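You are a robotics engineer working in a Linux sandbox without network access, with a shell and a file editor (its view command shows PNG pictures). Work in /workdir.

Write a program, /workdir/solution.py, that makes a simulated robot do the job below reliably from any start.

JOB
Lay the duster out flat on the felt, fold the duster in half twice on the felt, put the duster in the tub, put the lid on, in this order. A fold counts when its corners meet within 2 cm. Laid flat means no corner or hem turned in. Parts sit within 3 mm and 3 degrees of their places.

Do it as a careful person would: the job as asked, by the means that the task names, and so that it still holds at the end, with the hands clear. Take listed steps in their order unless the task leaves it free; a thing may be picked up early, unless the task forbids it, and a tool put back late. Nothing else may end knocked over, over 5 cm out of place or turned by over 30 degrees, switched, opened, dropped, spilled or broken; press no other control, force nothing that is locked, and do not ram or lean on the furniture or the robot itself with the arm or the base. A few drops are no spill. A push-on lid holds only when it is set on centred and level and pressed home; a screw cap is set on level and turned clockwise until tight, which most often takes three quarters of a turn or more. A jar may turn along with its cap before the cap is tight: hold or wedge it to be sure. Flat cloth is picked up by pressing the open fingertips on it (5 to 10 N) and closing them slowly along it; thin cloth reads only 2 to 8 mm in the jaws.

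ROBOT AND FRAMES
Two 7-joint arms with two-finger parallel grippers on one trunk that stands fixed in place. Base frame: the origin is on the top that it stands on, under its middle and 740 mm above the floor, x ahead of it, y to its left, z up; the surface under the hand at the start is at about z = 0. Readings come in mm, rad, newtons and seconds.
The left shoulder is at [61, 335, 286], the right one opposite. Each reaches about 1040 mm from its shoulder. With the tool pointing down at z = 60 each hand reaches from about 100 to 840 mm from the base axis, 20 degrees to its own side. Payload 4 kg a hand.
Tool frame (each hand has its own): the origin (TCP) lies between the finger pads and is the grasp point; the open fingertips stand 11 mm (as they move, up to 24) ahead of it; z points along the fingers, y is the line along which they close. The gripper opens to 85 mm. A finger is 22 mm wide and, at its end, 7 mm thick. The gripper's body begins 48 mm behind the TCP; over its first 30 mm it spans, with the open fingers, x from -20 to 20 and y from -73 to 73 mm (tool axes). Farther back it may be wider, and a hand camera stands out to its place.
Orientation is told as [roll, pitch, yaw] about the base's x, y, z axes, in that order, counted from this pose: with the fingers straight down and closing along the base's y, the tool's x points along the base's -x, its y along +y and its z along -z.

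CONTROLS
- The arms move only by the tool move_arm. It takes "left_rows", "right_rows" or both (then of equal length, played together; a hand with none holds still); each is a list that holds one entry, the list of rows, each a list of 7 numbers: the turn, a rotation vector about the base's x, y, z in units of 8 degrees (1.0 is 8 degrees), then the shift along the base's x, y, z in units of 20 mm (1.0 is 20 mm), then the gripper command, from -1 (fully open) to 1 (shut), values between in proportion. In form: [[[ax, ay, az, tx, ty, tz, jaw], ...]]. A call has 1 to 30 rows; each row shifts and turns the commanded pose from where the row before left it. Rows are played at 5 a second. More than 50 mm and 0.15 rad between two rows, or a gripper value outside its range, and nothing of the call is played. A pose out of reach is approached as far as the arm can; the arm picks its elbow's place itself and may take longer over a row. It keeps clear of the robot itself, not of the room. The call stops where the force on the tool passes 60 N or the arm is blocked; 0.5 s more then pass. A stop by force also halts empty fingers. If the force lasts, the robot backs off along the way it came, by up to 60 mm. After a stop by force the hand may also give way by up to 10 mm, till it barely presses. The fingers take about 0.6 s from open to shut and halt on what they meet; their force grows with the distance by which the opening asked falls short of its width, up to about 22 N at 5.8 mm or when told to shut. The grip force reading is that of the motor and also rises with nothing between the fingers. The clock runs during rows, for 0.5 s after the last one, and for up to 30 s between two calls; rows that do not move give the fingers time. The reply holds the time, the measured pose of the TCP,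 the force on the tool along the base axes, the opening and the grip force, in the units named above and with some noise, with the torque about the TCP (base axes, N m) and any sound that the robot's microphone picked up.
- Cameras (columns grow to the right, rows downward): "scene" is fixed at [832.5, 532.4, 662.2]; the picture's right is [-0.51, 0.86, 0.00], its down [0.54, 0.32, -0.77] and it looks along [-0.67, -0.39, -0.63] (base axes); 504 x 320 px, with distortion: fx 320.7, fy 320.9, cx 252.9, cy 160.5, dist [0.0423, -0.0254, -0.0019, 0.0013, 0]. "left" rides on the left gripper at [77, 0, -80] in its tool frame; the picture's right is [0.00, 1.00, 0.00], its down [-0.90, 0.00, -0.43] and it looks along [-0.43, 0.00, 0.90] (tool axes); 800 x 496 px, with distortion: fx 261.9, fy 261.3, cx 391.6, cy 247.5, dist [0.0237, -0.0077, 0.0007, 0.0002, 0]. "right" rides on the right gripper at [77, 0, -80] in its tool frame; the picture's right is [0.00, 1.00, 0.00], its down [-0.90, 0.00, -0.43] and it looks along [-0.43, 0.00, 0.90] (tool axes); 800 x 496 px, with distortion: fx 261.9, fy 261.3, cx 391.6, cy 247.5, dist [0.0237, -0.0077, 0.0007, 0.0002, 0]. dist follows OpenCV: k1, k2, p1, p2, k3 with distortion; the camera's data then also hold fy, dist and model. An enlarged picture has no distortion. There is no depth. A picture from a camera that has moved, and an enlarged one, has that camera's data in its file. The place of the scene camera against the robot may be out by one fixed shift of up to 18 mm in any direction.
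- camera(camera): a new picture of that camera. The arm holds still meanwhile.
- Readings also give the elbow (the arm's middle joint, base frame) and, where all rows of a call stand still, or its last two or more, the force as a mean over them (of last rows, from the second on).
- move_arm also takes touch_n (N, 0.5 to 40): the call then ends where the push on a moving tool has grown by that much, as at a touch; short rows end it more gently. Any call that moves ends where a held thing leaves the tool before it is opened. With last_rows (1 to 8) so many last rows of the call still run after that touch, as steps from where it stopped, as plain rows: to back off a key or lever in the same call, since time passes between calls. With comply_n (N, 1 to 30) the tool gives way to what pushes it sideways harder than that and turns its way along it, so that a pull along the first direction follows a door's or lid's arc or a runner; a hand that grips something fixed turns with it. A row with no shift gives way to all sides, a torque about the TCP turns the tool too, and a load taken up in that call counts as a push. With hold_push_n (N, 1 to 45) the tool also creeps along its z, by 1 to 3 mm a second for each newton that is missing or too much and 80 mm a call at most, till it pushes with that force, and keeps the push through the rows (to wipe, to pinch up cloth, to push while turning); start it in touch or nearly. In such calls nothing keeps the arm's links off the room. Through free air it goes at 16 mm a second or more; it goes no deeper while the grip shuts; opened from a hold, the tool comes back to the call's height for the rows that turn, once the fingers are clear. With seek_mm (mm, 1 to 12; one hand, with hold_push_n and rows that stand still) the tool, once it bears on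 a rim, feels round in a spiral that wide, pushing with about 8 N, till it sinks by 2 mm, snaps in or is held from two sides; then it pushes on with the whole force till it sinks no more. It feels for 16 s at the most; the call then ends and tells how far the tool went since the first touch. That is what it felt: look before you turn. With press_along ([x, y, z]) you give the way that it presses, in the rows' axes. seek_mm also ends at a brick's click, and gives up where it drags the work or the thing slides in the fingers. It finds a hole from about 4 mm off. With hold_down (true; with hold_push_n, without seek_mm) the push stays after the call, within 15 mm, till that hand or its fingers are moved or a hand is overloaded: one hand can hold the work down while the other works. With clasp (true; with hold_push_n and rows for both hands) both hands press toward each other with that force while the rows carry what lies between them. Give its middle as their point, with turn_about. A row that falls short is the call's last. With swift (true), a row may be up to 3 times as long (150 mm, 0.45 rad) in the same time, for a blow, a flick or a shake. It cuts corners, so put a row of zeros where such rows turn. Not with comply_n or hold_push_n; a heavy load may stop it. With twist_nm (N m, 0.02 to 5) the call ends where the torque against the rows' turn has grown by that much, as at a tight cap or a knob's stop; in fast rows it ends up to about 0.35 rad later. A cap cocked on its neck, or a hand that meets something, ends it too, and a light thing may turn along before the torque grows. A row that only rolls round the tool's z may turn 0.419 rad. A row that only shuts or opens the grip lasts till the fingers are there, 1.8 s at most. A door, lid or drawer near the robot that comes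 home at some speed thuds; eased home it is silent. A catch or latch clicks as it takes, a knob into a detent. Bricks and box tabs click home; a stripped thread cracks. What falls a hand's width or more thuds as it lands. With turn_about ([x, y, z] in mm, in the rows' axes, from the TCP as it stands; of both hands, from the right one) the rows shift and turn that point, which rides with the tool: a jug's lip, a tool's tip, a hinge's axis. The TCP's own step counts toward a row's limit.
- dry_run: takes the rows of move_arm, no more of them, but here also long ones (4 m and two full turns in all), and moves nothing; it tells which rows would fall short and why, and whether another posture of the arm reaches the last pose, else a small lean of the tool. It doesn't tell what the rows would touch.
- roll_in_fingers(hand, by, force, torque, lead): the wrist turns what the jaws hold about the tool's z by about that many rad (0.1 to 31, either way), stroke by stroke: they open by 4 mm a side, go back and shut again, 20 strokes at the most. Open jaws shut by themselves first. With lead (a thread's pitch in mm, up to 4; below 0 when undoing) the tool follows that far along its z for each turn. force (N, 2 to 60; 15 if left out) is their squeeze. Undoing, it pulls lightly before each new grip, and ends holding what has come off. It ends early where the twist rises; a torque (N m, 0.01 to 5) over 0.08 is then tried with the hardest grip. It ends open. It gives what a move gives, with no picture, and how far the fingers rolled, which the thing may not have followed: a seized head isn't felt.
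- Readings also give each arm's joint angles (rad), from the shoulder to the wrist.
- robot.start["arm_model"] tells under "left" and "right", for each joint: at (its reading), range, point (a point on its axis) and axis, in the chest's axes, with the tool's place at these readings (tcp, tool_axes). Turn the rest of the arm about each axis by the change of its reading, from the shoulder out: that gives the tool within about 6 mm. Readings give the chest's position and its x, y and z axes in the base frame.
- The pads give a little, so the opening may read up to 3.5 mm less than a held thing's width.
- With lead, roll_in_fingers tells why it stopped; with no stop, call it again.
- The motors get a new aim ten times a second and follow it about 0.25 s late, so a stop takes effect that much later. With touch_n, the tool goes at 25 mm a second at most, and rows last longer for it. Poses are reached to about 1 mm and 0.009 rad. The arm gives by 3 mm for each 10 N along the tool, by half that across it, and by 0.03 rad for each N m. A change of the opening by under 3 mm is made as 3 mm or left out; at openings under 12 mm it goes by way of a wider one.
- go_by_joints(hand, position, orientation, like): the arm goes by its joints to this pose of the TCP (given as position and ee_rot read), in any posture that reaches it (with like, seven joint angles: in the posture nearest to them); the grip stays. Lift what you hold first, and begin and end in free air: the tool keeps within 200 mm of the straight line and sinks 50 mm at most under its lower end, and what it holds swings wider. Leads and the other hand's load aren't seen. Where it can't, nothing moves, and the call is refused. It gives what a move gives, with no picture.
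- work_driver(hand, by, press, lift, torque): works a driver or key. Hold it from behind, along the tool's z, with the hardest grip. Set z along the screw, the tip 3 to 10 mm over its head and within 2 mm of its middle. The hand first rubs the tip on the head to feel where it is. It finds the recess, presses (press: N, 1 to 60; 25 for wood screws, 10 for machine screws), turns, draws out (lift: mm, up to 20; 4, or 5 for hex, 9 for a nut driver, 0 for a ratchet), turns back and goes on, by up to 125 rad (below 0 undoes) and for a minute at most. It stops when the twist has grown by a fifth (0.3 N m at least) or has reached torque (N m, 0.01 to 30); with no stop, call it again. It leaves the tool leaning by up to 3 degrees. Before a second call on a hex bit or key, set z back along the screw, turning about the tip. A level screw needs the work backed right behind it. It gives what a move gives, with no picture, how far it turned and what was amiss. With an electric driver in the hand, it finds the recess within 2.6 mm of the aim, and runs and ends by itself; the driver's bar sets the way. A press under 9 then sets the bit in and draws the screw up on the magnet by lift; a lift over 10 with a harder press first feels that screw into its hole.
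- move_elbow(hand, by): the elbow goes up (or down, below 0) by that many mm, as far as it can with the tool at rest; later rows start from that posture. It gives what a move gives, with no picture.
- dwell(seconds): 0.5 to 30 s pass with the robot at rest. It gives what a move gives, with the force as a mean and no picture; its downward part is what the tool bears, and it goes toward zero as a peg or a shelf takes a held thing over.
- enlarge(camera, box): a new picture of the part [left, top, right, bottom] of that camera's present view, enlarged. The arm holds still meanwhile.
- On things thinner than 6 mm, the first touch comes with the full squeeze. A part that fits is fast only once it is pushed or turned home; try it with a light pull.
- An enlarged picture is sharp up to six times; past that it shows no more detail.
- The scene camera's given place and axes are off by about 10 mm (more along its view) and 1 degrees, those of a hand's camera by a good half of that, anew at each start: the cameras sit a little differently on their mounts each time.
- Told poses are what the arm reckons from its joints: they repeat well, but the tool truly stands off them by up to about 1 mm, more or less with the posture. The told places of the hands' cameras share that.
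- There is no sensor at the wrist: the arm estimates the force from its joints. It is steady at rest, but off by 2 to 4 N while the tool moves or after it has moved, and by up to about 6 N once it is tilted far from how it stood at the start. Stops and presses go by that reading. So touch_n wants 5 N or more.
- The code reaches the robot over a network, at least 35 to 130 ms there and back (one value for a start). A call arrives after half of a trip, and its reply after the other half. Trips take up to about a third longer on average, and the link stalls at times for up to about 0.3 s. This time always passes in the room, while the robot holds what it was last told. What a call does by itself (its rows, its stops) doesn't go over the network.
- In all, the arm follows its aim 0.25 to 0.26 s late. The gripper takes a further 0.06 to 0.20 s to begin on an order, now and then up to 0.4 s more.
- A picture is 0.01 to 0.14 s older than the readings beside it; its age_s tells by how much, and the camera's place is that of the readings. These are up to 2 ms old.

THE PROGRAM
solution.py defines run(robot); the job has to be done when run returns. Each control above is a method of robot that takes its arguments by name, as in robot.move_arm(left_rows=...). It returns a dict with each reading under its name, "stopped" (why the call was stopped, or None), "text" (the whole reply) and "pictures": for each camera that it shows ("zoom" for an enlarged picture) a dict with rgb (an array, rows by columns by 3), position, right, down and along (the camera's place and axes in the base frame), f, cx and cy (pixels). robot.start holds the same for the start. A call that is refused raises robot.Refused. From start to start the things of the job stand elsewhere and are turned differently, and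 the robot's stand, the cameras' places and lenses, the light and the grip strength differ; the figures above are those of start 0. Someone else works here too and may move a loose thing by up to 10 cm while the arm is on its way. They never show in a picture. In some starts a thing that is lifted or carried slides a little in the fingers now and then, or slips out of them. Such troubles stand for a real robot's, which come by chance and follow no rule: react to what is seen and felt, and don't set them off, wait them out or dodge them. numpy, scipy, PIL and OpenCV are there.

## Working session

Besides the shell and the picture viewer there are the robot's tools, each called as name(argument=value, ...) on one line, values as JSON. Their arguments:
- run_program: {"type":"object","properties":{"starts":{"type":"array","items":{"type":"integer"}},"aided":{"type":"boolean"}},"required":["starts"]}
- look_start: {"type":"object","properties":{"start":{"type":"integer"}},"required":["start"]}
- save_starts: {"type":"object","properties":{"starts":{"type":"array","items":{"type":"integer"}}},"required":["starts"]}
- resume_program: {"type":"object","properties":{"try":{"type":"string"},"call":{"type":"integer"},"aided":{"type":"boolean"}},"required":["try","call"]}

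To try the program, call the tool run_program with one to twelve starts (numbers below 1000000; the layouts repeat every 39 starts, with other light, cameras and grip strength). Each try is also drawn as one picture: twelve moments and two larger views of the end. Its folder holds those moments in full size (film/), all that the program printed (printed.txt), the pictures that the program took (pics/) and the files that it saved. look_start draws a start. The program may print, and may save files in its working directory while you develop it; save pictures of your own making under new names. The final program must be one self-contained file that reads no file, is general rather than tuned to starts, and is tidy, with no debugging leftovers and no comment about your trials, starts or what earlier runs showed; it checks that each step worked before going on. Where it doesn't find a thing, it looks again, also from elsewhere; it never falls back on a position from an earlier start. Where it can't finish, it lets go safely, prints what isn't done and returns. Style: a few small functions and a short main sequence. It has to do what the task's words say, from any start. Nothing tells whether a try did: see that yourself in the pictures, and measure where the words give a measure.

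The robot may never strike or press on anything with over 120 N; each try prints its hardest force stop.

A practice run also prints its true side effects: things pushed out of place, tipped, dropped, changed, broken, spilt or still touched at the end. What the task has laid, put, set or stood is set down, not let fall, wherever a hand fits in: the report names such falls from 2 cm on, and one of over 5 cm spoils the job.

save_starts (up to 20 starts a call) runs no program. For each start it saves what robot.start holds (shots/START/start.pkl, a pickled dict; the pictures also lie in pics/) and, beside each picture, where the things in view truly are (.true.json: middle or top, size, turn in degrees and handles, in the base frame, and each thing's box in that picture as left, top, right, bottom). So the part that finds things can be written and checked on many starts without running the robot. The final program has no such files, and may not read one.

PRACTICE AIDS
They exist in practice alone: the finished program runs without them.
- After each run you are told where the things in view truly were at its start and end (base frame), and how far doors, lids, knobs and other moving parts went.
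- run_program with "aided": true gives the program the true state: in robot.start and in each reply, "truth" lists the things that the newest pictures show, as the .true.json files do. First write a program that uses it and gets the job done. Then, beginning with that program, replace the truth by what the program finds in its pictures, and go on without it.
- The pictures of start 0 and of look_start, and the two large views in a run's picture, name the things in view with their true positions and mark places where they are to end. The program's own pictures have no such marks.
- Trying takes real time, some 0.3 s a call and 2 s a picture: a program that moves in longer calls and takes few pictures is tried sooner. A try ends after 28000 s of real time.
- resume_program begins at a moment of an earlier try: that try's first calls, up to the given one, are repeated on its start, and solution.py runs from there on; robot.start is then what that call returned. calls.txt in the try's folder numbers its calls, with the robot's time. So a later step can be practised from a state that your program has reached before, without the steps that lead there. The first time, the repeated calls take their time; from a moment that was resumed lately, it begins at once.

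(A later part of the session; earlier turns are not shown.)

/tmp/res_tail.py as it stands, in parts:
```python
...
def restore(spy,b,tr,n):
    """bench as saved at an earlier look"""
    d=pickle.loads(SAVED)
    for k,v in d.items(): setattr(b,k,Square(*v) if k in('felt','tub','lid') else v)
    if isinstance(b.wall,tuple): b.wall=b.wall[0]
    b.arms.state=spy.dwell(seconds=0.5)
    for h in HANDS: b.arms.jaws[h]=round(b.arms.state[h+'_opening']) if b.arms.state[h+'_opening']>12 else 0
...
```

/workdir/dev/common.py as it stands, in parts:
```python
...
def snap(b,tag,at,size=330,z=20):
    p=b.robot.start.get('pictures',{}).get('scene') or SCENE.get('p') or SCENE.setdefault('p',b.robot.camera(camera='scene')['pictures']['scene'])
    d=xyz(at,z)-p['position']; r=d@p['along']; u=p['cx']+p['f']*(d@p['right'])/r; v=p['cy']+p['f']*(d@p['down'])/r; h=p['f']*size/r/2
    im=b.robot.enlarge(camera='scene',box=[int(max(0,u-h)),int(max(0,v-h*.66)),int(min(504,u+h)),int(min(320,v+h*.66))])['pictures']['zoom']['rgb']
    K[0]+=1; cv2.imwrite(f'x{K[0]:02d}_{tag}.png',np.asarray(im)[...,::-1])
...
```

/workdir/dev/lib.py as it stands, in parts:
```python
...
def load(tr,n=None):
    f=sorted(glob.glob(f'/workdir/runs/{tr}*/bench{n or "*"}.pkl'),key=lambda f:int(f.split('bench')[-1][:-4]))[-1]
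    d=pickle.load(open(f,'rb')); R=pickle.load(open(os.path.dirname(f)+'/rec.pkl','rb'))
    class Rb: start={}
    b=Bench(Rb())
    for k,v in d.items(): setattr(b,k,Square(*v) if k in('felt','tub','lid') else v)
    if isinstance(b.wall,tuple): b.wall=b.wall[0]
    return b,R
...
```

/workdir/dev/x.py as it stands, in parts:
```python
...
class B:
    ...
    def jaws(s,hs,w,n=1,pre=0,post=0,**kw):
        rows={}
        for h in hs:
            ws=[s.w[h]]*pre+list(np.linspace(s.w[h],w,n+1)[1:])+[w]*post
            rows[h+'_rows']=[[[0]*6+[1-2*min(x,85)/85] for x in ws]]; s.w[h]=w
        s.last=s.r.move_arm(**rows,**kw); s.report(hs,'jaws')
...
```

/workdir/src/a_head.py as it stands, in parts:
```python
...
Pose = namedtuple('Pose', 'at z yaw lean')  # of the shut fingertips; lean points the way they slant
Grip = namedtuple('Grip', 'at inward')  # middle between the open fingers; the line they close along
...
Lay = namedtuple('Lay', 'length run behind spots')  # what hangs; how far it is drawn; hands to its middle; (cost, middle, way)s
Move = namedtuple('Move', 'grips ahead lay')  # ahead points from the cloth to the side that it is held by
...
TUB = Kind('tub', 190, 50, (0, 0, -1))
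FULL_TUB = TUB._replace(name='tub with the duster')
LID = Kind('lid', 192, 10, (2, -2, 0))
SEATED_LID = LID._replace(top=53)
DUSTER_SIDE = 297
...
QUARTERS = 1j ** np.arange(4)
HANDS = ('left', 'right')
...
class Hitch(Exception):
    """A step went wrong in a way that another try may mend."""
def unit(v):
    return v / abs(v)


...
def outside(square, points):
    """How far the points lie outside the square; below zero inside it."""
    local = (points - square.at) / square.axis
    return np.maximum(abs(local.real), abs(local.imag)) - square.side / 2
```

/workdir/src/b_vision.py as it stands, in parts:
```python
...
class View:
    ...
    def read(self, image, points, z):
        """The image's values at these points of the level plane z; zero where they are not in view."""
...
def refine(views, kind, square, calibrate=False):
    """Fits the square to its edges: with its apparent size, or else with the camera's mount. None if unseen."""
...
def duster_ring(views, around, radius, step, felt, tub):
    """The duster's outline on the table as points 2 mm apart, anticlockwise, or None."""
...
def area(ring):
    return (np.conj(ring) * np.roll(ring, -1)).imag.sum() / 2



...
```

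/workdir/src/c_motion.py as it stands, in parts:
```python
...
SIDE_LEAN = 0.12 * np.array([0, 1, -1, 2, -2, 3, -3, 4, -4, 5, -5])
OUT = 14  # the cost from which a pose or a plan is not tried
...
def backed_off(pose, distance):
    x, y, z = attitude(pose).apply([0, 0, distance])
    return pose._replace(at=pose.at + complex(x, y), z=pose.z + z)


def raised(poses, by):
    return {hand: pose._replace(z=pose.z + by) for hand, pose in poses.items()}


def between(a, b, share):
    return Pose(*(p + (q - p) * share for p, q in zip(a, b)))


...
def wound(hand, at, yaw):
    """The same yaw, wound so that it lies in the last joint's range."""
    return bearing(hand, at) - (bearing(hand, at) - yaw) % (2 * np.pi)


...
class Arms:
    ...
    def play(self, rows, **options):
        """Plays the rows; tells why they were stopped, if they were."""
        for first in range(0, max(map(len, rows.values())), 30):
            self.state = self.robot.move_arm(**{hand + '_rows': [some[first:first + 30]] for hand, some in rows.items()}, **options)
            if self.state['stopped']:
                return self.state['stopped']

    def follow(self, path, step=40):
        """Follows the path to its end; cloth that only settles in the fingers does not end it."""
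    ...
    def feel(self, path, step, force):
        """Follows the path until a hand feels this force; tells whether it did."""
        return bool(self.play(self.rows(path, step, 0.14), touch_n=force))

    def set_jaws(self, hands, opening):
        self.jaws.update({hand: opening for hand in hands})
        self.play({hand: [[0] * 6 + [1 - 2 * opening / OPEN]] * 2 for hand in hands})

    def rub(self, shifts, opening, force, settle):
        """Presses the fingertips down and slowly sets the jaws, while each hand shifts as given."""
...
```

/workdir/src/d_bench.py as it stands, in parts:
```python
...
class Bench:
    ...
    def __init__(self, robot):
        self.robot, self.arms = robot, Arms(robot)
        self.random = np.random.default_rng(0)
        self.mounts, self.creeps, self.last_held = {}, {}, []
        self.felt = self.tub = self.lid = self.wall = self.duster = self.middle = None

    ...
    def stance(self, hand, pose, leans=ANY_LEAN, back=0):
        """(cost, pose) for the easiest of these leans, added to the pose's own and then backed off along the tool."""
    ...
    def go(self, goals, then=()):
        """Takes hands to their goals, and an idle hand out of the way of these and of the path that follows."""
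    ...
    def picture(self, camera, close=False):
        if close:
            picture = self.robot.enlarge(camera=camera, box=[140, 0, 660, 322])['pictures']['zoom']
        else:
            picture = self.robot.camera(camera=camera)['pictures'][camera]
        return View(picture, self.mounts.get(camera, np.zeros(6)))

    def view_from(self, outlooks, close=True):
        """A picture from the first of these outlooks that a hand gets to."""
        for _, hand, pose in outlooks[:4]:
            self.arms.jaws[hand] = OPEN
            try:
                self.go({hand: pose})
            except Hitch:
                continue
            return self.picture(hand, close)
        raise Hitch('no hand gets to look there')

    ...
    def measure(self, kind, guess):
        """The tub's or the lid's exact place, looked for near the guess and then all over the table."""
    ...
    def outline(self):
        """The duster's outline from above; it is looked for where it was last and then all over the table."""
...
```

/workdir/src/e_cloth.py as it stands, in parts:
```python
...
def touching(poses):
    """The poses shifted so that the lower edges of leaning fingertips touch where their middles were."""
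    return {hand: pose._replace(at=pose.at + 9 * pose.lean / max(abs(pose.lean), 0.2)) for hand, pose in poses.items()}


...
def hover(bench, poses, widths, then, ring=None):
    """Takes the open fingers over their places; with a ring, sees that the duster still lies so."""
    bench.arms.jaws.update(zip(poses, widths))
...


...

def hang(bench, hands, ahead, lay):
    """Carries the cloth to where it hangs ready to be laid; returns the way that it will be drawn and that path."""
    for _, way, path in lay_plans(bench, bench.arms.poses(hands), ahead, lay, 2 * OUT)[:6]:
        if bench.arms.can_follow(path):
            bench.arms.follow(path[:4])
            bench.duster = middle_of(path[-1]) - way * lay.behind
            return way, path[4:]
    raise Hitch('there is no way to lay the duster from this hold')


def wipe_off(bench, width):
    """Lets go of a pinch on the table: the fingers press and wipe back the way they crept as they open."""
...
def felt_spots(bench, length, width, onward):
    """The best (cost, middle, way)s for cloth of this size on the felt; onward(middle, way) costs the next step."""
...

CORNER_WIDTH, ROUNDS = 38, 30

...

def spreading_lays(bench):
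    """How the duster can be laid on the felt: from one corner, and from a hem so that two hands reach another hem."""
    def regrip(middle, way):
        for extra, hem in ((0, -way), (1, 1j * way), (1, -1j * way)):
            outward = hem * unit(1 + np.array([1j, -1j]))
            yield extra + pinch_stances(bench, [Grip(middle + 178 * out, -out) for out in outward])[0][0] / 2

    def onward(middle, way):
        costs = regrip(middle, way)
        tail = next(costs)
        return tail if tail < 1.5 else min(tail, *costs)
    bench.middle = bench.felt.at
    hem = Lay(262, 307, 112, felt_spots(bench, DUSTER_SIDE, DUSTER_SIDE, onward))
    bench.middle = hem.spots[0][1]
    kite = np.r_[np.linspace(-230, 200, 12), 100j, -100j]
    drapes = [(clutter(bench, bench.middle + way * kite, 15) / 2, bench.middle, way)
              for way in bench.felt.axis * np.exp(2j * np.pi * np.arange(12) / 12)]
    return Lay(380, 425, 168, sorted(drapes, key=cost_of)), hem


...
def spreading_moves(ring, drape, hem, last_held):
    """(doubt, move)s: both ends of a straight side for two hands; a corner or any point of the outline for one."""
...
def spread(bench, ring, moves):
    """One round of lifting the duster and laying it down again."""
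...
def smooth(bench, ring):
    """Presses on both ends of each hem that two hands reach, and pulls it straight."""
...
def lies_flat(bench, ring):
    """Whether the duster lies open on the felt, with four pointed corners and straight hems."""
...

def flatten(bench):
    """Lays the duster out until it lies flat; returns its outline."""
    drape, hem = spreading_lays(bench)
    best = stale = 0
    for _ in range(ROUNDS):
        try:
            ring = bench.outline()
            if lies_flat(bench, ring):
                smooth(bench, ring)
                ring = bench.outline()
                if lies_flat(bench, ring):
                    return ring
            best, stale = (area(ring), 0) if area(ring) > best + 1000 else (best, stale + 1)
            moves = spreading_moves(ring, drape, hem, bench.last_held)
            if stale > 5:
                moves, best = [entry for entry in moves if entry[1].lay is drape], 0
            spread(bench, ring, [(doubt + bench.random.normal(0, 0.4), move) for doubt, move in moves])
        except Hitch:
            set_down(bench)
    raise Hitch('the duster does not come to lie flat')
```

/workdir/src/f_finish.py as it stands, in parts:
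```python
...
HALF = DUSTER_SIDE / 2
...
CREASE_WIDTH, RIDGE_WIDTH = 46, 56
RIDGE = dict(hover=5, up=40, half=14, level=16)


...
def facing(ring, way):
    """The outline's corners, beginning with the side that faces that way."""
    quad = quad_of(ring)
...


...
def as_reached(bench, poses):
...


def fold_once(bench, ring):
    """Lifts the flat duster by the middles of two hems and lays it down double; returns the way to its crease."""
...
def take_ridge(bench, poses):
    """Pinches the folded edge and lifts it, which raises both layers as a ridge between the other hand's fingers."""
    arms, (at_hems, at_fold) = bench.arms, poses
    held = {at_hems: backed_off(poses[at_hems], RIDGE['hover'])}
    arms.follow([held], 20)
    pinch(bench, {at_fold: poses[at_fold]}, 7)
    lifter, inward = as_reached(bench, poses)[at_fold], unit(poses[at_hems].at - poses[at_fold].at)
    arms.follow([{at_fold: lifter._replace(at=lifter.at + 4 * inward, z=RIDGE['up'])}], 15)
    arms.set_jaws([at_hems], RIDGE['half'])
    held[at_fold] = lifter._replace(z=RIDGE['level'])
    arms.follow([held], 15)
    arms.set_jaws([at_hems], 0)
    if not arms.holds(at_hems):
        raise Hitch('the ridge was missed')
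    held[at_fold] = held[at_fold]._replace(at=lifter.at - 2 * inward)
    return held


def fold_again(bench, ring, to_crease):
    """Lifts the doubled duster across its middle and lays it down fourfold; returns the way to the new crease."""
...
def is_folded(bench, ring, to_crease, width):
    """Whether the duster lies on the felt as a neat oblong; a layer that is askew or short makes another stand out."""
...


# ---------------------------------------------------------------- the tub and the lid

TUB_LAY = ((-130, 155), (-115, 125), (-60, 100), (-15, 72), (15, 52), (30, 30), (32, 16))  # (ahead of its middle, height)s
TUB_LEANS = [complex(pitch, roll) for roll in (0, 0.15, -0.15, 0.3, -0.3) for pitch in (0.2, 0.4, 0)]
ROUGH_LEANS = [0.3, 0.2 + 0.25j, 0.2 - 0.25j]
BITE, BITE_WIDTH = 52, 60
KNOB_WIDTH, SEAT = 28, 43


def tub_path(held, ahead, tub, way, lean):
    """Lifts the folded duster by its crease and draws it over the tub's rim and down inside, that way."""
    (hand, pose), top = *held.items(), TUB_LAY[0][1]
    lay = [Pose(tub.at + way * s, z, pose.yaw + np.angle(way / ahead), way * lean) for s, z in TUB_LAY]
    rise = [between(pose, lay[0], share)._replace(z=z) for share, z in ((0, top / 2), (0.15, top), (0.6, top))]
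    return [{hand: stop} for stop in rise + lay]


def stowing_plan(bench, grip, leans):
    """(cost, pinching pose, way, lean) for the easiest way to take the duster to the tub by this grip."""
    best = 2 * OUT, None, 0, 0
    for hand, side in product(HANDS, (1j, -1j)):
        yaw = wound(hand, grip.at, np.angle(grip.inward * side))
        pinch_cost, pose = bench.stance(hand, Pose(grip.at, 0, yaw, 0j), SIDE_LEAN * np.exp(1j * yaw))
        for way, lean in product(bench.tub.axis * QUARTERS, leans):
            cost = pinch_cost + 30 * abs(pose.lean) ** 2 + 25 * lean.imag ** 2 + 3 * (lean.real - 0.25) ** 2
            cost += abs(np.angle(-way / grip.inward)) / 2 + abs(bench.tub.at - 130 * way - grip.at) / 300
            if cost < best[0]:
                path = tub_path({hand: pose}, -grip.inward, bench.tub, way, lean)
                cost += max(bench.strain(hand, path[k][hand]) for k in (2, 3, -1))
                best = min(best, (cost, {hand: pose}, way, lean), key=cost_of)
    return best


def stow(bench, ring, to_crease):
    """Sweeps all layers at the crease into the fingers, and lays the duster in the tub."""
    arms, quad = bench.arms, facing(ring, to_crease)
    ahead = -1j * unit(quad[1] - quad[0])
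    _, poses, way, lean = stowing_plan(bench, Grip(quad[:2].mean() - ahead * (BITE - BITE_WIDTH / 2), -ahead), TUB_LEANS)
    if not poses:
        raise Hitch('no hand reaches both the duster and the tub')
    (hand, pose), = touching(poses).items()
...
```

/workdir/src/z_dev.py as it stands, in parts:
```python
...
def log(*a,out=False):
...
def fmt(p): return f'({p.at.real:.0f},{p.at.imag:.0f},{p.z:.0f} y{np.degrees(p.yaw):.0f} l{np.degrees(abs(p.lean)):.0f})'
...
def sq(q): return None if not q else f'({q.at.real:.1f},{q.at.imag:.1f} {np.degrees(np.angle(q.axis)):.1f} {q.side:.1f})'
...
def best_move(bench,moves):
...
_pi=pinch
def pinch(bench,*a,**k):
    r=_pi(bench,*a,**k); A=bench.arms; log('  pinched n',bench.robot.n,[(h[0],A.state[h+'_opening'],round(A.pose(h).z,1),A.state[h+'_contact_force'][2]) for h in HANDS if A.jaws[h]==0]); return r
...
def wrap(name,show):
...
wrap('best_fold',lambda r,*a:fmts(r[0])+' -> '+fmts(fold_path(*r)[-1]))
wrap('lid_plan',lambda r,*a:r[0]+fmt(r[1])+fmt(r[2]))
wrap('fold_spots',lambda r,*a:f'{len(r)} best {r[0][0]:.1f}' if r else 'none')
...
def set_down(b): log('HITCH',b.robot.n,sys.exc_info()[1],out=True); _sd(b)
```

```bash
cd /workdir && cat dev/x7.py dev/x6.py dev/v.sh dev/build.sh dev/last.sh dev/common.py; ls dev; ls | head -100
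```

```text
def test(spy,b):
    restore(spy,b,0,0); ring=b.outline(); A=b.arms; O=22-28j; c=ring.mean()
    quad=facing(ring,np.exp(1j*np.radians(WAY))); ahead=-1j*unit(quad[1]-quad[0]); D,W=PR['D'],PR['D']+PR['out']
    C=tc(b)@[1,1j,0]; sp=1j*ahead*np.sign(along(c-C.mean(),1j*ahead))
    _,P,way,lean=stowing_plan(b,Grip(quad[:2].mean()-ahead*(D-W/2)+sp*PR['side'],-ahead),TUB_LEANS); (h,p),=touching(P).items()
    def st(t,w,o,pic=None):
        if pic: snap(b,t,pic[0]+O,*pic[1:])
        else: b.robot.camera(camera='scene')
        C=tc(b); Z=C@[1,1j,0]; Q=(Z-o)/w
        log(t,' '.join(f"{N[i]}({Q[i].real:.0f},{Q[i].imag:.0f},z{C[i,2]:.0f})" for i in np.argsort(N)[::-1]),'max',max(meet(b.robot)),A.state[h+'_opening'],round(A.pose(h).z,1),A.state[h+'_contact_force'][2],np.round(np.array(A.state[h+'_ft_torque'][:2])@[1,1j]/w,2),out=True)
    T={h:p._replace(lean=p.lean-PR['tilt']*ahead)}; hover(b,T,[W],()); st('before',ahead,c)
    land(b,T); now=W; k=0
    for w,tl in PR['seq']:
        n=int((now-w)//4.5)+1; rows=[]; dt=np.degrees(tl)/8/n; ax=tilt(-ahead).as_rotvec()
        for x in [now]*(6 if now==W else 0): rows.append([0,0,0,0.006*(-1)**len(rows),0,0,1-2*x/OPEN])
        sh=-ahead*((now-w)/2*PR.get('creep',0.93)+24*tl)/n/20
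        for x in np.linspace(now,w,n+1)[1:]: rows.append([*(ax*dt),sh.real,sh.imag,0,1-2*x/OPEN])
        for x in [w,w]: rows.append([0,0,0,0.006*(-1)**len(rows),0,0,1-2*x/OPEN])
        A.play({h:rows},hold_push_n=PR['F']); A.jaws[h]=now=w; st(f'w{w}',ahead,c); own(b,h,f'w{w}',(300,190,480,330))
    path=tub_path(as_reached(b,{h:p}),ahead,b.tub,way,lean)
    A.follow(path[:4],25); st('hang',way,middle_of(A.poses([h])),(middle_of(A.poses([h])),280,100)); own(b,h,'hang',(300,190,480,330))
    A.follow(path[4:],18); A.set_jaws([h],30); A.follow([raised(A.poses([h]),90)],20); st('free',way,b.tub.at,(b.tub.at,300,20))
    if PR.get('lid'): put_lid_on(b); snap(b,'lid',b.tub.at+O,300,40)
def test(spy,b):
    restore(spy,b,0,0); O=22-28j; RIDGE.update(PR.get('R',{}))
    way=np.exp(1j*np.radians(WAY)); ring=b.outline()
    if PR['from']==0:
        way=fold_once(b,flatten(b)); ring=b.outline()
    if PR['from']<=1:
        is_folded(b,ring,way,DUSTER_SIDE); way=fold_again(b,ring,way); ring=b.outline(); snap(b,'packet',ring.mean()+O,260,10)
    is_folded(b,ring,way,HALF)
    if PR['to']<3: return
    stow(b,ring,way); snap(b,'stowed',b.tub.at+O,300,20); log('in tub',corners4(b),spy.n,out=True)
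    if PR['to']<4: return
    put_lid_on(b); snap(b,'lid',b.tub.at+O,300,40)
#!/bin/bash
# v.sh TRY N harness 'params'
cd /workdir; (cat dev/$3; echo "$4") > /tmp/x.py; dev/res.sh $1 $2 /tmp/x.py; rm -f view/m.png
#!/bin/bash
cd /workdir/src; cat a_head.py b_vision.py c_motion.py d_bench.py $(ls e_*.py f_*.py 2>/dev/null) z_dev.py $1 > /workdir/solution.py; python -c "exec(open('/workdir/solution.py').read())"
#!/bin/bash
# last.sh pattern cols width : montage of the newest run
cd /workdir; python dev/mont.py $(ls -d runs/* | tail -1) "$1" $2 $3 2>/dev/null
def meet(spy):
    d=spy.truth.get('duster')
    if d: C=np.array(d['own_corners']); return [round(np.linalg.norm(C[i]-C[j])) for i,j in ((0,1),(1,2),(2,3),(3,0),(0,2),(1,3))]
K=[0]
def snap(b,tag,at,size=330,z=20):
    p=b.robot.start.get('pictures',{}).get('scene') or SCENE.get('p') or SCENE.setdefault('p',b.robot.camera(camera='scene')['pictures']['scene'])
    d=xyz(at,z)-p['position']; r=d@p['along']; u=p['cx']+p['f']*(d@p['right'])/r; v=p['cy']+p['f']*(d@p['down'])/r; h=p['f']*size/r/2
    im=b.robot.enlarge(camera='scene',box=[int(max(0,u-h)),int(max(0,v-h*.66)),int(min(504,u+h)),int(min(320,v+h*.66))])['pictures']['zoom']['rgb']
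    K[0]+=1; cv2.imwrite(f'x{K[0]:02d}_{tag}.png',np.asarray(im)[...,::-1])
SCENE={}
def rel(b,way,tag):
    """true corners in the frame of the way, from the hands' middle"""
    d=b.robot.truth.get('duster'); C=np.array(d['own_corners']); P=(C[:,0]+1j*C[:,1]); m=P.mean(); Q=(P-m)/way
    log(tag,'along',np.round(Q.real).astype(int).tolist(),'across',np.round(Q.imag).astype(int).tolist(),'z',C[:,2].astype(int).tolist(),'max',max(meet(b.robot)),out=True)
def tc(b): return np.array(b.robot.truth['duster']['own_corners'])
def own(b,hand,tag,box=(330,215,450,325)):
    im=b.robot.enlarge(camera=hand,box=list(box))['pictures']['zoom']['rgb']; K[0]+=1
    im=np.clip(255*(np.asarray(im)/255.)**0.6,0,255).astype(np.uint8); cv2.imwrite(f'x{K[0]:02d}_{tag}.png',im[...,::-1])
def land(b,P,F=8):
    A=b.arms; A.follow([{h:backed_off(p,22) for h,p in P.items()}],20); A.feel([{h:backed_off(p,1) for h,p in P.items()}],5,F)
__pycache__
build.sh
col.py
common.py
crn.py
e1.py
e10.py
e11.py
e12.py
e13.py
e14.py
e15.py
e16.py
e16f.py
e17.py
e17f.py
e18.py
e19.py
e2.py
e20.py
e20f.py
e3.py
e4.py
e5.py
e6.py
e7.py
e8.py
e9.py
h11.py
k.py
last.sh
lg.sh
lib.py
mast.py
mock.py
mont.py
r1.py
r2.py
r3.py
rec.py
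rect.py
res.sh
resume.py
sheet.py
t1.py
t2.py
t3.py
t3_.py
t4.py
t4_.py
t5_.py
v.sh
x.py
x1.py
x2.py
x3.py
x4.py
x5.py
x6.py
x7.py
dev
pics
runs
shots
solution.py
src
start0
view
```

```bash
cd /workdir && ls runs | tail -3; d=$(ls -d runs/* | tail -1); ls $d; cat $d/printed.txt | tail -30; cat dev/res.sh dev/resume.py; python - <<'E'
import json,glob
f=sorted(glob.glob('/workdir/shots/2/pics/*scene.true.json'))[0]
print(json.dumps(json.load(open(f)))[:2500])
E
```

```text
075_start2
076_start2
077_start2
bench4.pkl
calls.txt
film
film.png
log.txt
pics
printed.txt
rec.pkl
solution.py
x01_w35.png
x02_w18.png
x03_w0.png
x04_hang.png
x05_hang.png
x06_free.png
x07_lid.png
[7] before To(-70,70,z5) Ti(-70,71,z3) Bo(-69,70,z1) Bi(-73,66,z1) max 7 60.5 70.0 2.7 (-0.16+0.06j)
[17] w35 To(-65,69,z6) Ti(-66,69,z3) Bo(-64,68,z1) Bi(-68,64,z1) max 8 35.2 0.0 8.8 (0.05-0.02j)
[24] w18 To(-65,69,z6) Ti(-65,69,z3) Bo(-64,68,z1) Bi(-68,64,z1) max 8 18.5 1.3 9.5 (0.01+0.18j)
[34] w0 To(-71,67,z6) Ti(-70,69,z3) Bo(-68,68,z1) Bi(-72,64,z1) max 6 8.8 2.0 10.7 (0.09+0.3j)
[50] hang To(-13,59,z48) Ti(-13,63,z48) Bo(-1,58,z39) Bi(-2,59,z44) max 16 6.4 151.3 1.9 (-0.5+0.07j)
[69] free To(-67,63,z10) Ti(-66,69,z9) Bo(-67,69,z5) Bi(-66,68,z6) max 8 30.4 106.0 -0.6 0.07j
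[85] lid z 38.08397562108502 [1.0, -0.4, 2.2] 0.0
[87] end t 420.5 calls 42 [(0.26)]
#!/bin/bash
# res.sh TRY N file : build a program that resumes with the bench saved at call N
cd /workdir; python -c "print('SAVED=',open('runs/$1/bench$2.pkl','rb').read())" > /tmp/res_tail.py; cat dev/resume.py dev/common.py $3 >> /tmp/res_tail.py; dev/build.sh /tmp/res_tail.py
def restore(spy,b,tr,n):
    """bench as saved at an earlier look"""
    d=pickle.loads(SAVED)
    for k,v in d.items(): setattr(b,k,Square(*v) if k in('felt','tub','lid') else v)
    if isinstance(b.wall,tuple): b.wall=b.wall[0]
    b.arms.state=spy.dwell(seconds=0.5)
    for h in HANDS: b.arms.jaws[h]=round(b.arms.state[h+'_opening']) if b.arms.state[h+'_opening']>12 else 0
{"time_s": 0.0, "things": [{"name": "duster", "centre": [199.0, 77.0, 17.0], "corners": [[311.0, 62.0, 5.0], [222.0, 160.0, 8.0], [70.0, 111.0, 2.0], [261.0, -10.0, 6.0]], "top_z": 63.0, "own_corners": [[311.0, 62.0, 5.0], [261.0, -10.0, 6.0], [125.0, 131.0, 1.0], [252.0, 153.0, 4.0]], "lies_open": 0.29, "box": [133, 149, 183, 195]}, {"name": "felt", "top": [474.0, 276.0, 0.0], "size": [420.0, 420.0], "yaw": 45.0}, {"name": "duster tub", "top": [768.0, 477.0, 4.0], "size": [184.0, 184.0], "yaw": 46.0}, {"name": "tub", "centre": [768.0, 477.0, 25.0], "size": [190.0, 190.0, 50.0], "yaw": 46.0, "tilt": 0, "foot_top_z": [0.0, 50.0], "box": [328, 191, 403, 259]}, {"name": "tub lid", "centre": [545.0, 630.0, 17.0], "size": [192.0, 192.0, 34.0], "yaw": -54.0, "tilt": 0, "foot_top_z": [0.0, 34.0], "box": [314, 146, 381, 193]}]}
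```

```bash
cd /workdir && tail -32 runs/077_start2/calls.txt | cut -c1-170; cat dev/lib.py; cat runs/077_start2/log.txt | cut -c1-200 | tail -20
```

```text
199 376.8 s camera
200 377.0 s enlarge
201 378.9 s move_arm
202 379.1 s camera
203 379.2 s enlarge
204 381.3 s move_arm
205 381.5 s camera
206 381.6 s enlarge
207 386.2 s move_arm
208 386.3 s camera
209 386.5 s enlarge
210 386.7 s enlarge
211 390.4 s move_arm
212 391.9 s move_arm
213 393.5 s move_arm
214 393.7 s enlarge
215 394.0 s dry_run
216 398.1 s move_arm
217 398.2 s enlarge
218 398.6 s dry_run
219 401.5 s move_arm
220 401.6 s enlarge
221 402.8 s dry_run
222 406.8 s move_arm
223 408.4 s move_arm
224 409.9 s move_arm
225 411.3 s move_arm
226 415.4 s move_arm
227 417.6 s move_arm
228 419.1 s move_arm
229 420.5 s move_arm
230 420.7 s enlarge
import pickle,json,time,glob,os,sys
exec(''.join(open(f).read() for f in sorted(glob.glob('/workdir/src/[a-f]_*.py'))))
def loadpic(f):
    p=json.load(open(f[:-4]+'.json')); p['rgb']=cv2.imread(f)[...,::-1].copy(); return p
def sq(q): return None if not q else f'({q.at.real:.1f},{q.at.imag:.1f} {np.degrees(np.angle(q.axis)):.1f} {q.side:.1f})'
def load(tr,n=None):
    f=sorted(glob.glob(f'/workdir/runs/{tr}*/bench{n or "*"}.pkl'),key=lambda f:int(f.split('bench')[-1][:-4]))[-1]
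    d=pickle.load(open(f,'rb')); R=pickle.load(open(os.path.dirname(f)+'/rec.pkl','rb'))
    class Rb: start={}
    b=Bench(Rb())
    for k,v in d.items(): setattr(b,k,Square(*v) if k in('felt','tub','lid') else v)
    if isinstance(b.wall,tuple): b.wall=b.wall[0]
    return b,R
def fmt(p): return f'({p.at.real:.0f},{p.at.imag:.0f},{p.z:.0f} y{np.degrees(p.yaw):.0f} l{np.degrees(abs(p.lean)):.0f})'
def fmts(P): return ' '.join(h[0]+fmt(p) for h,p in P.items())
[1] 1 LONG dwell 364.7 t: 364.7 | left_position: [400.0, 274.6, 324.0] | left_ee_rot: [0.002, 0.0, -2.347] | left_contact_force: [0.1, 0.7, 0.4] | left_mean force: [0.04, 0.74, 0.46] | left_ft_torque:
[4] #1 n4 t367 area 0.255 open 0.27 [(85, 6), (91, 2), (82, 3), (96, 2)]
[7] before To(-70,70,z5) Ti(-70,71,z3) Bo(-69,70,z1) Bi(-73,66,z1) max 7 60.5 70.0 2.7 (-0.16+0.06j)
[17] w35 To(-65,69,z6) Ti(-66,69,z3) Bo(-64,68,z1) Bi(-68,64,z1) max 8 35.2 0.0 8.8 (0.05-0.02j)
[24] w18 To(-65,69,z6) Ti(-65,69,z3) Bo(-64,68,z1) Bi(-68,64,z1) max 8 18.5 1.3 9.5 (0.01+0.18j)
[34] w0 To(-71,67,z6) Ti(-70,69,z3) Bo(-68,68,z1) Bi(-72,64,z1) max 6 8.8 2.0 10.7 (0.09+0.3j)
[50] hang To(-13,59,z48) Ti(-13,63,z48) Bo(-1,58,z39) Bi(-2,59,z44) max 16 6.4 151.3 1.9 (-0.5+0.07j)
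[69] free To(-67,63,z10) Ti(-66,69,z9) Bo(-67,69,z5) Bi(-66,68,z6) max 8 30.4 106.0 -0.6 0.07j
[77]   lid_plan left(546,629,13 y-210 l7)(768,477,56 y-200 l7) 1s
[85] lid z 38.08397562108502 [1.0, -0.4, 2.2] 0.0
[87] end t 420.5 calls 42 [(0.26)]
```

```bash
cd /workdir/src && python - <<'E'
s=open('f_finish.py').read()
i=s.index('\n# ---------------------------------------------------------------- the tub and the lid')
fold=s[:i].rstrip()+'\n'
fold=fold.replace("RIDGE = dict(hover=5, up=40, half=14, level=16)\n","")
fold=fold.replace("RIDGE['hover']","5").replace("RIDGE['up']","40").replace("RIDGE['half']","14").replace("RIDGE['level']","16")
open('f_fold.py','w').write(fold)
open('f_tub.py','w').write('''

# ---------------------------------------------------------------- the tub

TUB_LAY = ((-130, 155), (-115, 125), (-60, 100), (-15, 72), (15, 52), (30, 30), (32, 16))  # (ahead of its middle, height)s
TUB_LEANS = [complex(pitch, roll) for roll in (0, 0.15, -0.15, 0.3, -0.3) for pitch in (0.2, 0.4, 0)]
ROUGH_LEANS = [0.3, 0.2 + 0.25j, 0.2 - 0.25j]
BITE, BITE_WIDTH, FOUR_LAYERS = 52, 60, 4


def tub_path(held, ahead, tub, way, lean):
    """Lifts the folded duster by its crease and draws it over the tub's rim and down inside, that way."""
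    (hand, pose), top = *held.items(), TUB_LAY[0][1]
    lay = [Pose(tub.at + way * s, z, pose.yaw + np.angle(way / ahead), way * lean) for s, z in TUB_LAY]
    rise = [between(pose, lay[0], share)._replace(z=z) for share, z in ((0, top / 2), (0.15, top), (0.6, top))]
    return [{hand: stop} for stop in rise + lay]


def stowing_plan(bench, grip, leans):
    """(cost, pinching pose, way, lean) for the easiest way to take the duster to the tub by this grip."""
    best = 2 * OUT, None, 0, 0
    for hand, side in product(HANDS, (1j, -1j)):
        yaw = wound(hand, grip.at, np.angle(grip.inward * side))
        pinch_cost, pose = bench.stance(hand, Pose(grip.at, 0, yaw, 0j), SIDE_LEAN * np.exp(1j * yaw))
        for way, lean in product(bench.tub.axis * QUARTERS, leans):
            cost = pinch_cost + 30 * abs(pose.lean) ** 2 + 25 * lean.imag ** 2 + 3 * (lean.real - 0.25) ** 2
            cost += abs(np.angle(-way / grip.inward)) / 2 + abs(bench.tub.at - 130 * way - grip.at) / 300
            if cost < best[0]:
                path = tub_path({hand: pose}, -grip.inward, bench.tub, way, lean)
                cost += max(bench.strain(hand, path[k][hand]) for k in (2, 3, -1))
                best = min(best, (cost, {hand: pose}, way, lean), key=cost_of)
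    return best


def stow(bench, ring, to_crease):
    """Sweeps all layers at the crease into the fingers, and lays the duster in the tub."""
    arms, quad = bench.arms, facing(ring, to_crease)
    ahead = -1j * unit(quad[1] - quad[0])
    bench.tub = bench.measure(TUB, bench.tub)
    _, poses, way, lean = stowing_plan(bench, Grip(quad[:2].mean() - ahead * (BITE - BITE_WIDTH / 2), -ahead), TUB_LEANS)
    if not poses:
        raise Hitch('no hand reaches both the duster and the tub')
    (hand, pose), = touching(poses).items()
    tipped = {hand: pose._replace(lean=pose.lean - 0.05 * ahead)}  # the outer finger is to stay on the felt
    hover(bench, tipped, [BITE_WIDTH], tub_path(poses, ahead, bench.tub, way, lean), ring)
    pinch(bench, tipped, 10, [-ahead * (BITE_WIDTH / 2 - 2)], pauses=(35, 18))
    if arms.state[hand + '_opening'] < FOUR_LAYERS:
        wipe_off(bench, 30)
        raise Hitch('the pinch missed some layers')
    held = as_reached(bench, {hand: pose})
    arms.follow(tub_path(held, ahead, bench.tub, way, lean)[:2], 25)
    path = tub_path(held, ahead, bench.tub, way, lean)
    arms.follow(path[2:4], 25)
    arms.follow(path[4:], 18)
    arms.set_jaws([hand], 30)
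    arms.follow([raised(arms.poses([hand]), 90)], 20)


def tub_contents(bench):
    """The outline of the duster if most of it lies in the tub, else None."""
    bench.tub = bench.measure(FULL_TUB, bench.tub)
    ring = duster_ring([bench.view], bench.tub.at, 200, 1.2, bench.felt, None)
    return ring if ring is not None and outside(bench.tub, ring.mean()) < 0 else None


def lies_neatly(bench, ring):
    """Whether the duster lies within the tub's walls, still folded to a square."""
    sides = cv2.minAreaRect(np.float32(np.c_[ring.real, ring.imag]))[1]
    return outside(bench.tub, ring).max() < 0 and HALF - 16 < min(sides) and max(sides) < HALF + 22 and area(ring) > 0.86 * np.prod(sides)


def fetch_out(bench, ring):
    """Lifts the duster out of the tub and lays it on the felt."""
    middle = bench.tub.at + (ring.mean() - bench.tub.at) * min(1, 25 / abs(ring.mean() - bench.tub.at))
    moves = [(0, Move([Grip(middle, way)], ahead, bench.drape)) for way in bench.tub.axis * QUARTERS[:2] for ahead in QUARTERS]
    move, poses, path = best_move(bench, moves)
    hover(bench, raised(poses, 14), [BITE_WIDTH], path)
    pinch(bench, raised(poses, 14), 8)
    bench.arms.follow(hang(bench, list(poses), move.ahead, move.lay)[1], 25)
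    wipe_off(bench, CORNER_WIDTH)


def fold_and_stow(bench):
    """Takes each step only when the pictures show that the one before it worked; else it begins anew."""
    creases, stowed = [], False
    for _ in range(STEPS):
        try:
            ring = tub_contents(bench) if stowed else None
            if ring is not None:
                if len(creases) == 2 and lies_neatly(bench, ring):
                    return
                creases = []
                fetch_out(bench, ring)
            ring, stowed = bench.outline(), False
            if len(creases) == 2 and is_folded(bench, ring, creases[1], HALF):
                stowed = True
                stow(bench, ring, creases[1])
            elif creases and is_folded(bench, ring, creases[0], DUSTER_SIDE):
                creases = [creases[0], fold_again(bench, ring, creases[0])]
            else:
                creases = []
                creases = [fold_once(bench, flatten(bench, ring))]
        except Hitch:
            set_down(bench)
    raise Hitch('it does not come to lie folded in the tub')


# ---------------------------------------------------------------- the lid

KNOB, SEAT = 28, 43  # the knob's width; how much higher the lid sits on the tub than on the table


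def lid_plan(bench, lid, goal):
    """The hand, and its pose just over the lid's plate at the knob, for taking the lid to the goal's place."""
    found = []
    for hand, heading, lean, quarter in product(HANDS, np.arange(12) * np.pi / 6, SIDE_LEAN, QUARTERS):
        turn = np.angle(goal.axis * quarter / lid.axis)
        if abs(turn) < 2:
            take = backed_off(Pose(lid.at, 24 + 11 * abs(lean), wound(hand, lid.at, heading), lean * np.exp(1j * heading)), -12)
            put = moved_with(take, lid, goal, turn)
            strain = max(bench.strain(hand, pose._replace(z=80)) for pose in (take, between(take, put, 0.5), put))
            found.append((strain + 12 * lean ** 2 + abs(turn) / 2, hand, take, turn))
    return min(found, key=cost_of)[1:]


def moved_with(pose, lid, goal, about):
    """The hand's pose that puts the lid square on the goal's place, by a turn of about that much."""
    turn = about + np.angle((goal.axis / lid.axis / np.exp(1j * about)) ** 4) / 4
    return Pose(goal.at + (pose.at - lid.at) * np.exp(1j * turn), pose.z, pose.yaw + turn, pose.lean * np.exp(1j * turn))


def lid_near(bench, hand, lid, top):
    """The lid as this hand's camera sees it from where it is, or None."""
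    return refine([bench.picture(hand)], LID._replace(top=top), lid)


def seat_lid(bench):
    arms, lid = bench.arms, bench.lid
    hand, take, turn = lid_plan(bench, lid, bench.tub)
    arms.jaws[hand] = 60
    bench.go({hand: backed_off(take, 50)}, [{hand: moved_with(take, lid, bench.tub, turn)}])
    seen = lid_near(bench, hand, lid, LID.top)
    log('hover sees', sq(seen), sq(lid), out=True)
    if not seen or abs(seen.at - lid.at) > 5:
        raise Hitch('the lid has been moved')
    if arms.feel([{hand: take}], 5, 10):
        raise Hitch('the fingers met something over the lid')
    arms.set_jaws([hand], KNOB + 6)
    arms.set_jaws([hand], 0)
    if abs(arms.state[hand + '_opening'] - KNOB) > 5:
        raise Hitch('the knob was missed')
    base = arms.pose(hand)
    log('gripped sees', sq(lid_near(bench, hand, lid, LID.top)), arms.state[hand + '_opening'], fmt(base), out=True)
    over = moved_with(base, lid, bench.tub, turn)._replace(z=base.z + 62)
    arms.follow([{hand: base._replace(z=over.z)}, {hand: over}], 20)
    seen = lid_near(bench, hand, bench.tub, LID.top + 62)
    log('over sees', sq(seen), sq(bench.tub), fmt(arms.pose(hand)), out=True)
    arms.feel([{hand: over._replace(z=base.z + SEAT - 4)}], 2, 8)
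    log('lid z', arms.pose(hand).z - base.z, arms.state['text'], out=True)
    arms.play({hand: [[0] * 6 + [1]] * 5}, hold_push_n=20, press_along=[0, 0, -1])
    log('lid z', arms.pose(hand).z - base.z, arms.state['text'], out=True)
    arms.set_jaws([hand], 55)
    arms.follow([{hand: backed_off(arms.pose(hand), 80)}], 25)
''')
import os; os.remove('f_finish.py')
s=open('e_cloth.py').read()
old=s[s.index('def pinch(bench'):s.index('def hang(')]
new='''def pinch(bench, poses, force, creeps=(0, 0), pauses=()):
    """Presses the hovering fingers on the cloth and shuts them, each hand creeping as given meanwhile."""
    arms, width = bench.arms, max(bench.arms.jaws[hand] for hand in poses)
    arms.follow([{hand: backed_off(pose, 22) for hand, pose in poses.items()}], 20)
    arms.feel([{hand: backed_off(pose, 1) for hand, pose in poses.items()}], 5, 8)
    for wide, narrow in zip((width, *pauses), (*pauses, 0)):
        arms.rub({hand: creep * (wide - narrow) / width for hand, creep in zip(poses, creeps)}, narrow, force, 6 * (wide == width))
    bench.creeps = {hand: creep / np.exp(1j * poses[hand].yaw) for hand, creep in zip(poses, creeps)}
    if not all(map(arms.holds, poses)):
        wipe_off(bench, width + 6)
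        raise Hitch('the pinch took nothing')


'''
s=s.replace(old,new)
s=s.replace("CORNER_WIDTH, ROUNDS = 38, 30","CORNER_WIDTH, ROUNDS, STEPS = 38, 30, 24")
s=s.replace('''def spreading_lays(bench):
    """How the duster can be laid on the felt: from one corner, and from a hem so that two hands reach another hem."""''','''def plan_lays(bench):
    """Plans how the duster is laid on the felt: from one corner, and from a hem so that two hands reach another hem."""''')
s=s.replace('''    hem = Lay(262, 307, 112, felt_spots(bench, DUSTER_SIDE, DUSTER_SIDE, onward))
    bench.middle = hem.spots[0][1]''','''    bench.hem = Lay(262, 307, 112, felt_spots(bench, DUSTER_SIDE, DUSTER_SIDE, onward))
    bench.middle = bench.hem.spots[0][1]''')
s=s.replace("    return Lay(380, 425, 168, sorted(drapes, key=cost_of)), hem","    bench.drape = Lay(380, 425, 168, sorted(drapes, key=cost_of))")
old=s[s.index('def flatten(bench'):]
new='''def flatten(bench, ring):
    """Lays the duster out, beginning with this outline, until it lies flat; returns its outline then."""
    best = stale = 0
    for attempt in range(ROUNDS):
        try:
            ring = bench.outline() if attempt else ring
            if lies_flat(bench, ring):
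                smooth(bench, ring)
                ring = bench.outline()
                if lies_flat(bench, ring):
                    return ring
            best, stale = (area(ring), 0) if area(ring) > best + 1000 else (best, stale + 1)
            moves = spreading_moves(ring, bench.drape, bench.hem, bench.last_held)
            if stale > 5:
                moves, best = [entry for entry in moves if entry[1].lay is bench.drape], 0
            spread(bench, ring, [(doubt + bench.random.normal(0, 0.4), move) for doubt, move in moves])
        except Hitch:
            set_down(bench)
    raise Hitch('the duster does not come to lie flat')
'''
s=s.replace(old,new)
open('e_cloth.py','w').write(s)
s=open('d_bench.py').read()
s=s.replace("self.felt = self.tub = self.lid = self.wall = self.duster = self.middle = None","self.felt = self.tub = self.lid = self.wall = self.duster = self.middle = self.view = self.drape = self.hem = None")
s=s.replace("            return self.picture(hand, close)\n","            self.view = self.picture(hand, close)\n            return self.view\n")
open('d_bench.py','w').write(s)
s=open('z_dev.py').read()
s=s.replace("wrap('lid_plan',lambda r,*a:r[0]+fmt(r[1])+fmt(r[2]))","wrap('lid_plan',lambda r,*a:r[0]+fmt(r[1])+f' turn {r[2]:.2f}')")
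open('z_dev.py','w').write(s)
E
cd /workdir; cat > dev/y1.py <<'E'
def test(spy,b):
    restore(spy,b,0,0); O=22-28j
    ring=tub_contents(b); log('tub',sq(b.tub),spy.truth.get('tub'),out=True)
    log('ring',cv2.minAreaRect(np.float32(np.c_[ring.real, ring.imag])),area(ring),outside(b.tub,ring).max(),lies_neatly(b,ring),out=True)
    for k in range(3):
        try:
            b.lid=b.measure(LID,b.lid); log('lid',sq(b.lid),spy.truth.get('tub lid'),out=True)
            seat_lid(b); break
        except Hitch as e: log('hitch',e,out=True); b.arms.set_jaws(['left'],60); b.arms.follow([raised(b.arms.poses(['left']),70)])
    snap(b,'lid',b.tub.at+O,300,40)
    s=b.measure(SEATED_LID,b.tub); log('seated',sq(s),spy.truth.get('tub lid'),spy.truth.get('tub'),out=True)
E
dev/v.sh 077_start2 4 y1.py ""
```

```text
(no output)
```

resume_program(try="077_start2", call=214, aided=true)

```text
start 2: the program ran to its end; ended at 459 s after 52 calls; force stops 0; side effects: none; picture: runs/078_start2/film.png
truly, at the start (base frame, mm): duster middle [199.0, 77.0, 17.0], its own corners [[311.0, 62.0, 5.0], [261.0, -10.0, 6.0], [125.0, 131.0, 1.0], [252.0, 153.0, 4.0]], 29% lying open; felt top [474.0, 276.0, 0.0], turned 45.0 degrees; duster tub top [768.0, 477.0, 4.0], turned 46.0 degrees; tub middle [768.0, 477.0, 25.0], turned 46.0 degrees; tub lid middle [545.0, 630.0, 17.0], turned -54.0 degrees
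truly, at the end (base frame, mm): felt top [474.0, 276.0, 0.0], turned 45.0 degrees; tub middle [769.0, 478.0, 25.0], turned 45.0 degrees; tub lid middle [770.0, 478.0, 60.0], turned -45.0 degrees
 (571.8,672.8 39.3 191.8) {'name': 'tub lid', 'centre': [572.0, 673.0, 17.0], 'size': [192.0, 192.0, 34.0], 'yaw': -51.0, 'tilt': 0, 'foot_top_z': [0.0, 34.0]}
[85] hover sees (572.1,672.6 39.2 191.9) (571.8,672.8 39.3 191.8)
[89] gripped sees (571.6,672.5 39.2 192.6) 27.5 (574,673,13 y-180 l7)
[93] over sees (765.4,475.9 45.7 193.1) (767.1,477.2 45.8 189.6) (768,477,75 y-173 l7)
[95] lid z 43.005889123339635 t: 434.1
left_position: [767.0, 477.7, 80.1]
left_ee_rot: [0.0, 0.124, -3.025]
left_contact_force: [-0.5, -1.8, 3.7]
left_ft_torque: [-0.09, 0.07, 0.08]
left_opening: 27.5
left_gripper_force: 21.8
left_joint angles: [-0.241, 1.131, -0.094, 0.696, 0.08, 1.192, 0.063]
left_elbow: [428.1, 426.1, 465.9]
right_position: [427.3, -236.5, 254.9]
right_ee_rot: [0.0, 0.002, -2.878]
right_contact_force: [-0.2, 0.6, 1.3]
right_ft_torque: [0.01, -0.12, 0.03]
right_opening: 18.0
right_gripper_force: 0.1
right_joint angles: [0.658, 0.234, 0.511, 1.794, -0.126, 1.145, 0.159]
right_elbow: [143.1, -274.1, 693.8]
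left joints allow a turn about the tool's z of: [3.142, -3.316]
chest position: [0.0, -0.1, 285.8]
chest axes: [[1.0, 0.0, 0.0001], [0.0, 1.0, 0.0001], [-0.0001, -0.0001, 1.0]]
[96] lid z 42.7335687072925 t: 435.7
left_position: [768.4, 478.2, 79.8]
left_ee_rot: [0.0, 0.133, -3.024]
left_contact_force: [-5.8, -2.8, 17.5]
left_mean force: [-5.05, -2.44, 14.34]
left_ft_torque: [-0.16, 0.02, 0.08]
left_opening: 27.5
left_gripper_force: 21.6
left_joint angles: [-0.241, 1.127, -0.094, 0.707, 0.08, 1.178, 0.065]
left_elbow: [427.8, 426.0, 467.1]
right_position: [427.2, -236.5, 255.0]
right_ee_rot: [-0.002, 0.002, -2.878]
right_contact_force: [0.0, 1.0, 1.3]
right_mean force: [-0.01, 0.88, 1.24]
right_ft_torque: [-0.04, -0.11, 0.03]
right_opening: 18.0
right_gripper_force: 0.1
right_joint angles: [0.658, 0.234, 0.511, 1.794, -0.126, 1.145, 0.159]
right_elbow: [143.1, -274.1, 693.8]
left joints allow a turn about the tool's z of: [3.142, -3.316]
chest position: [-0.1, -0.2, 285.8]
chest axes: [[1.0, 0.0, 0.0005], [0.0, 1.0, 0.0003], [-0.0005, -0.0003, 1.0]]
[98] hitch the left hand did not get there: None
[110] hitch the lid is not to be seen
[116] seated (769.4,478.4 45.7 191.8) {'name': 'tub lid', 'centre': [770.0, 478.0, 60.0], 'size': [192.0, 192.0, 34.0], 'yaw': -45.0, 'tilt': 0, 'foot_top_z': [43.0, 77.0]} {'name': 'tub', 'centre': [769.0, 478.0, 25.0], 'size': [190.0, 190.0, 50.0], 'yaw': 45.0, 'tilt': 0, 'foot_top_z': [0.0, 50.0]}
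[116] end t 459.0 calls 52 []
```

```bash
cd /workdir && grep -E '^\[' runs/078_start2/log.txt | cut -c1-260; tail -42 runs/078_start2/calls.txt | head -30
```

```text
[63] 1 LONG dwell 394.8 t: 394.8 | left_position: [786.0, 496.6, 130.2] | left_ee_rot: [-0.202, 0.0, 2.372] | left_contact_force: [0.5, -0.8, -0.1] | left_mean force: [0.39, -0.86, -0.1] | left_ft_torque: [0.01, 0.11, -0.01] | left_opening: 30.4 | left_gripper
[66] tub (767.1,477.2 45.8 189.6) {'name': 'tub', 'centre': [768.0, 477.0, 25.0], 'size': [190.0, 190.0, 50.0], 'yaw': 46.0, 'tilt': 0, 'foot_top_z': [0.0, 50.0]}
[66] ring ((772.143798828125, 476.6690368652344), (145.96441650390625, 150.1612091064453), 47.17749786376953) 20884.99005498785 -16.68025285263255 True
[69] lid (544.7,630.1 36.2 191.7) {'name': 'tub lid', 'centre': [545.0, 630.0, 17.0], 'size': [192.0, 192.0, 34.0], 'yaw': -54.0, 'tilt': 0, 'foot_top_z': [0.0, 34.0]}
[70]   lid_plan left(546,629,13 y-210 l7) turn 0.17 1s
[74] hover sees (552.3,643.3 36.2 191.9) (544.7,630.1 36.2 191.7)
[74] hitch the lid has been moved
[80] lid (571.8,672.8 39.3 191.8) {'name': 'tub lid', 'centre': [572.0, 673.0, 17.0], 'size': [192.0, 192.0, 34.0], 'yaw': -51.0, 'tilt': 0, 'foot_top_z': [0.0, 34.0]}
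[81]   lid_plan left(573,673,13 y-180 l7) turn 0.11 1s
[85] hover sees (572.1,672.6 39.2 191.9) (571.8,672.8 39.3 191.8)
[89] gripped sees (571.6,672.5 39.2 192.6) 27.5 (574,673,13 y-180 l7)
[93] over sees (765.4,475.9 45.7 193.1) (767.1,477.2 45.8 189.6) (768,477,75 y-173 l7)
[95] lid z 43.005889123339635 t: 434.1
[96] lid z 42.7335687072925 t: 435.7
[98] hitch the left hand did not get there: None
[110] hitch the lid is not to be seen
[116] seated (769.4,478.4 45.7 191.8) {'name': 'tub lid', 'centre': [770.0, 478.0, 60.0], 'size': [192.0, 192.0, 34.0], 'yaw': -45.0, 'tilt': 0, 'foot_top_z': [43.0, 77.0]} {'name': 'tub', 'centre': [769.0, 478.0, 25.0], 'size': [190.0, 190.0, 50.0], 'yaw': 45
[116] end t 459.0 calls 52 []
225 409.1 s move_arm
226 410.2 s move_arm
227 410.5 s dry_run
228 413.1 s move_arm
229 413.3 s enlarge
230 413.7 s dry_run
231 415.4 s move_arm
232 415.5 s enlarge
233 416.7 s dry_run
234 420.3 s move_arm
235 420.5 s camera
236 423.4 s move_arm
237 424.6 s move_arm
238 426.3 s move_arm
239 426.4 s camera
240 430.8 s move_arm
241 430.9 s camera
242 434.1 s move_arm
243 435.7 s move_arm
244 437.4 s move_arm
245 438.9 s move_arm
246 440.1 s move_arm
247 441.3 s move_arm
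248 441.6 s dry_run
249 444.9 s move_arm
250 445.0 s enlarge
251 445.4 s dry_run
252 447.8 s move_arm
253 448.0 s enlarge
254 448.4 s dry_run
```

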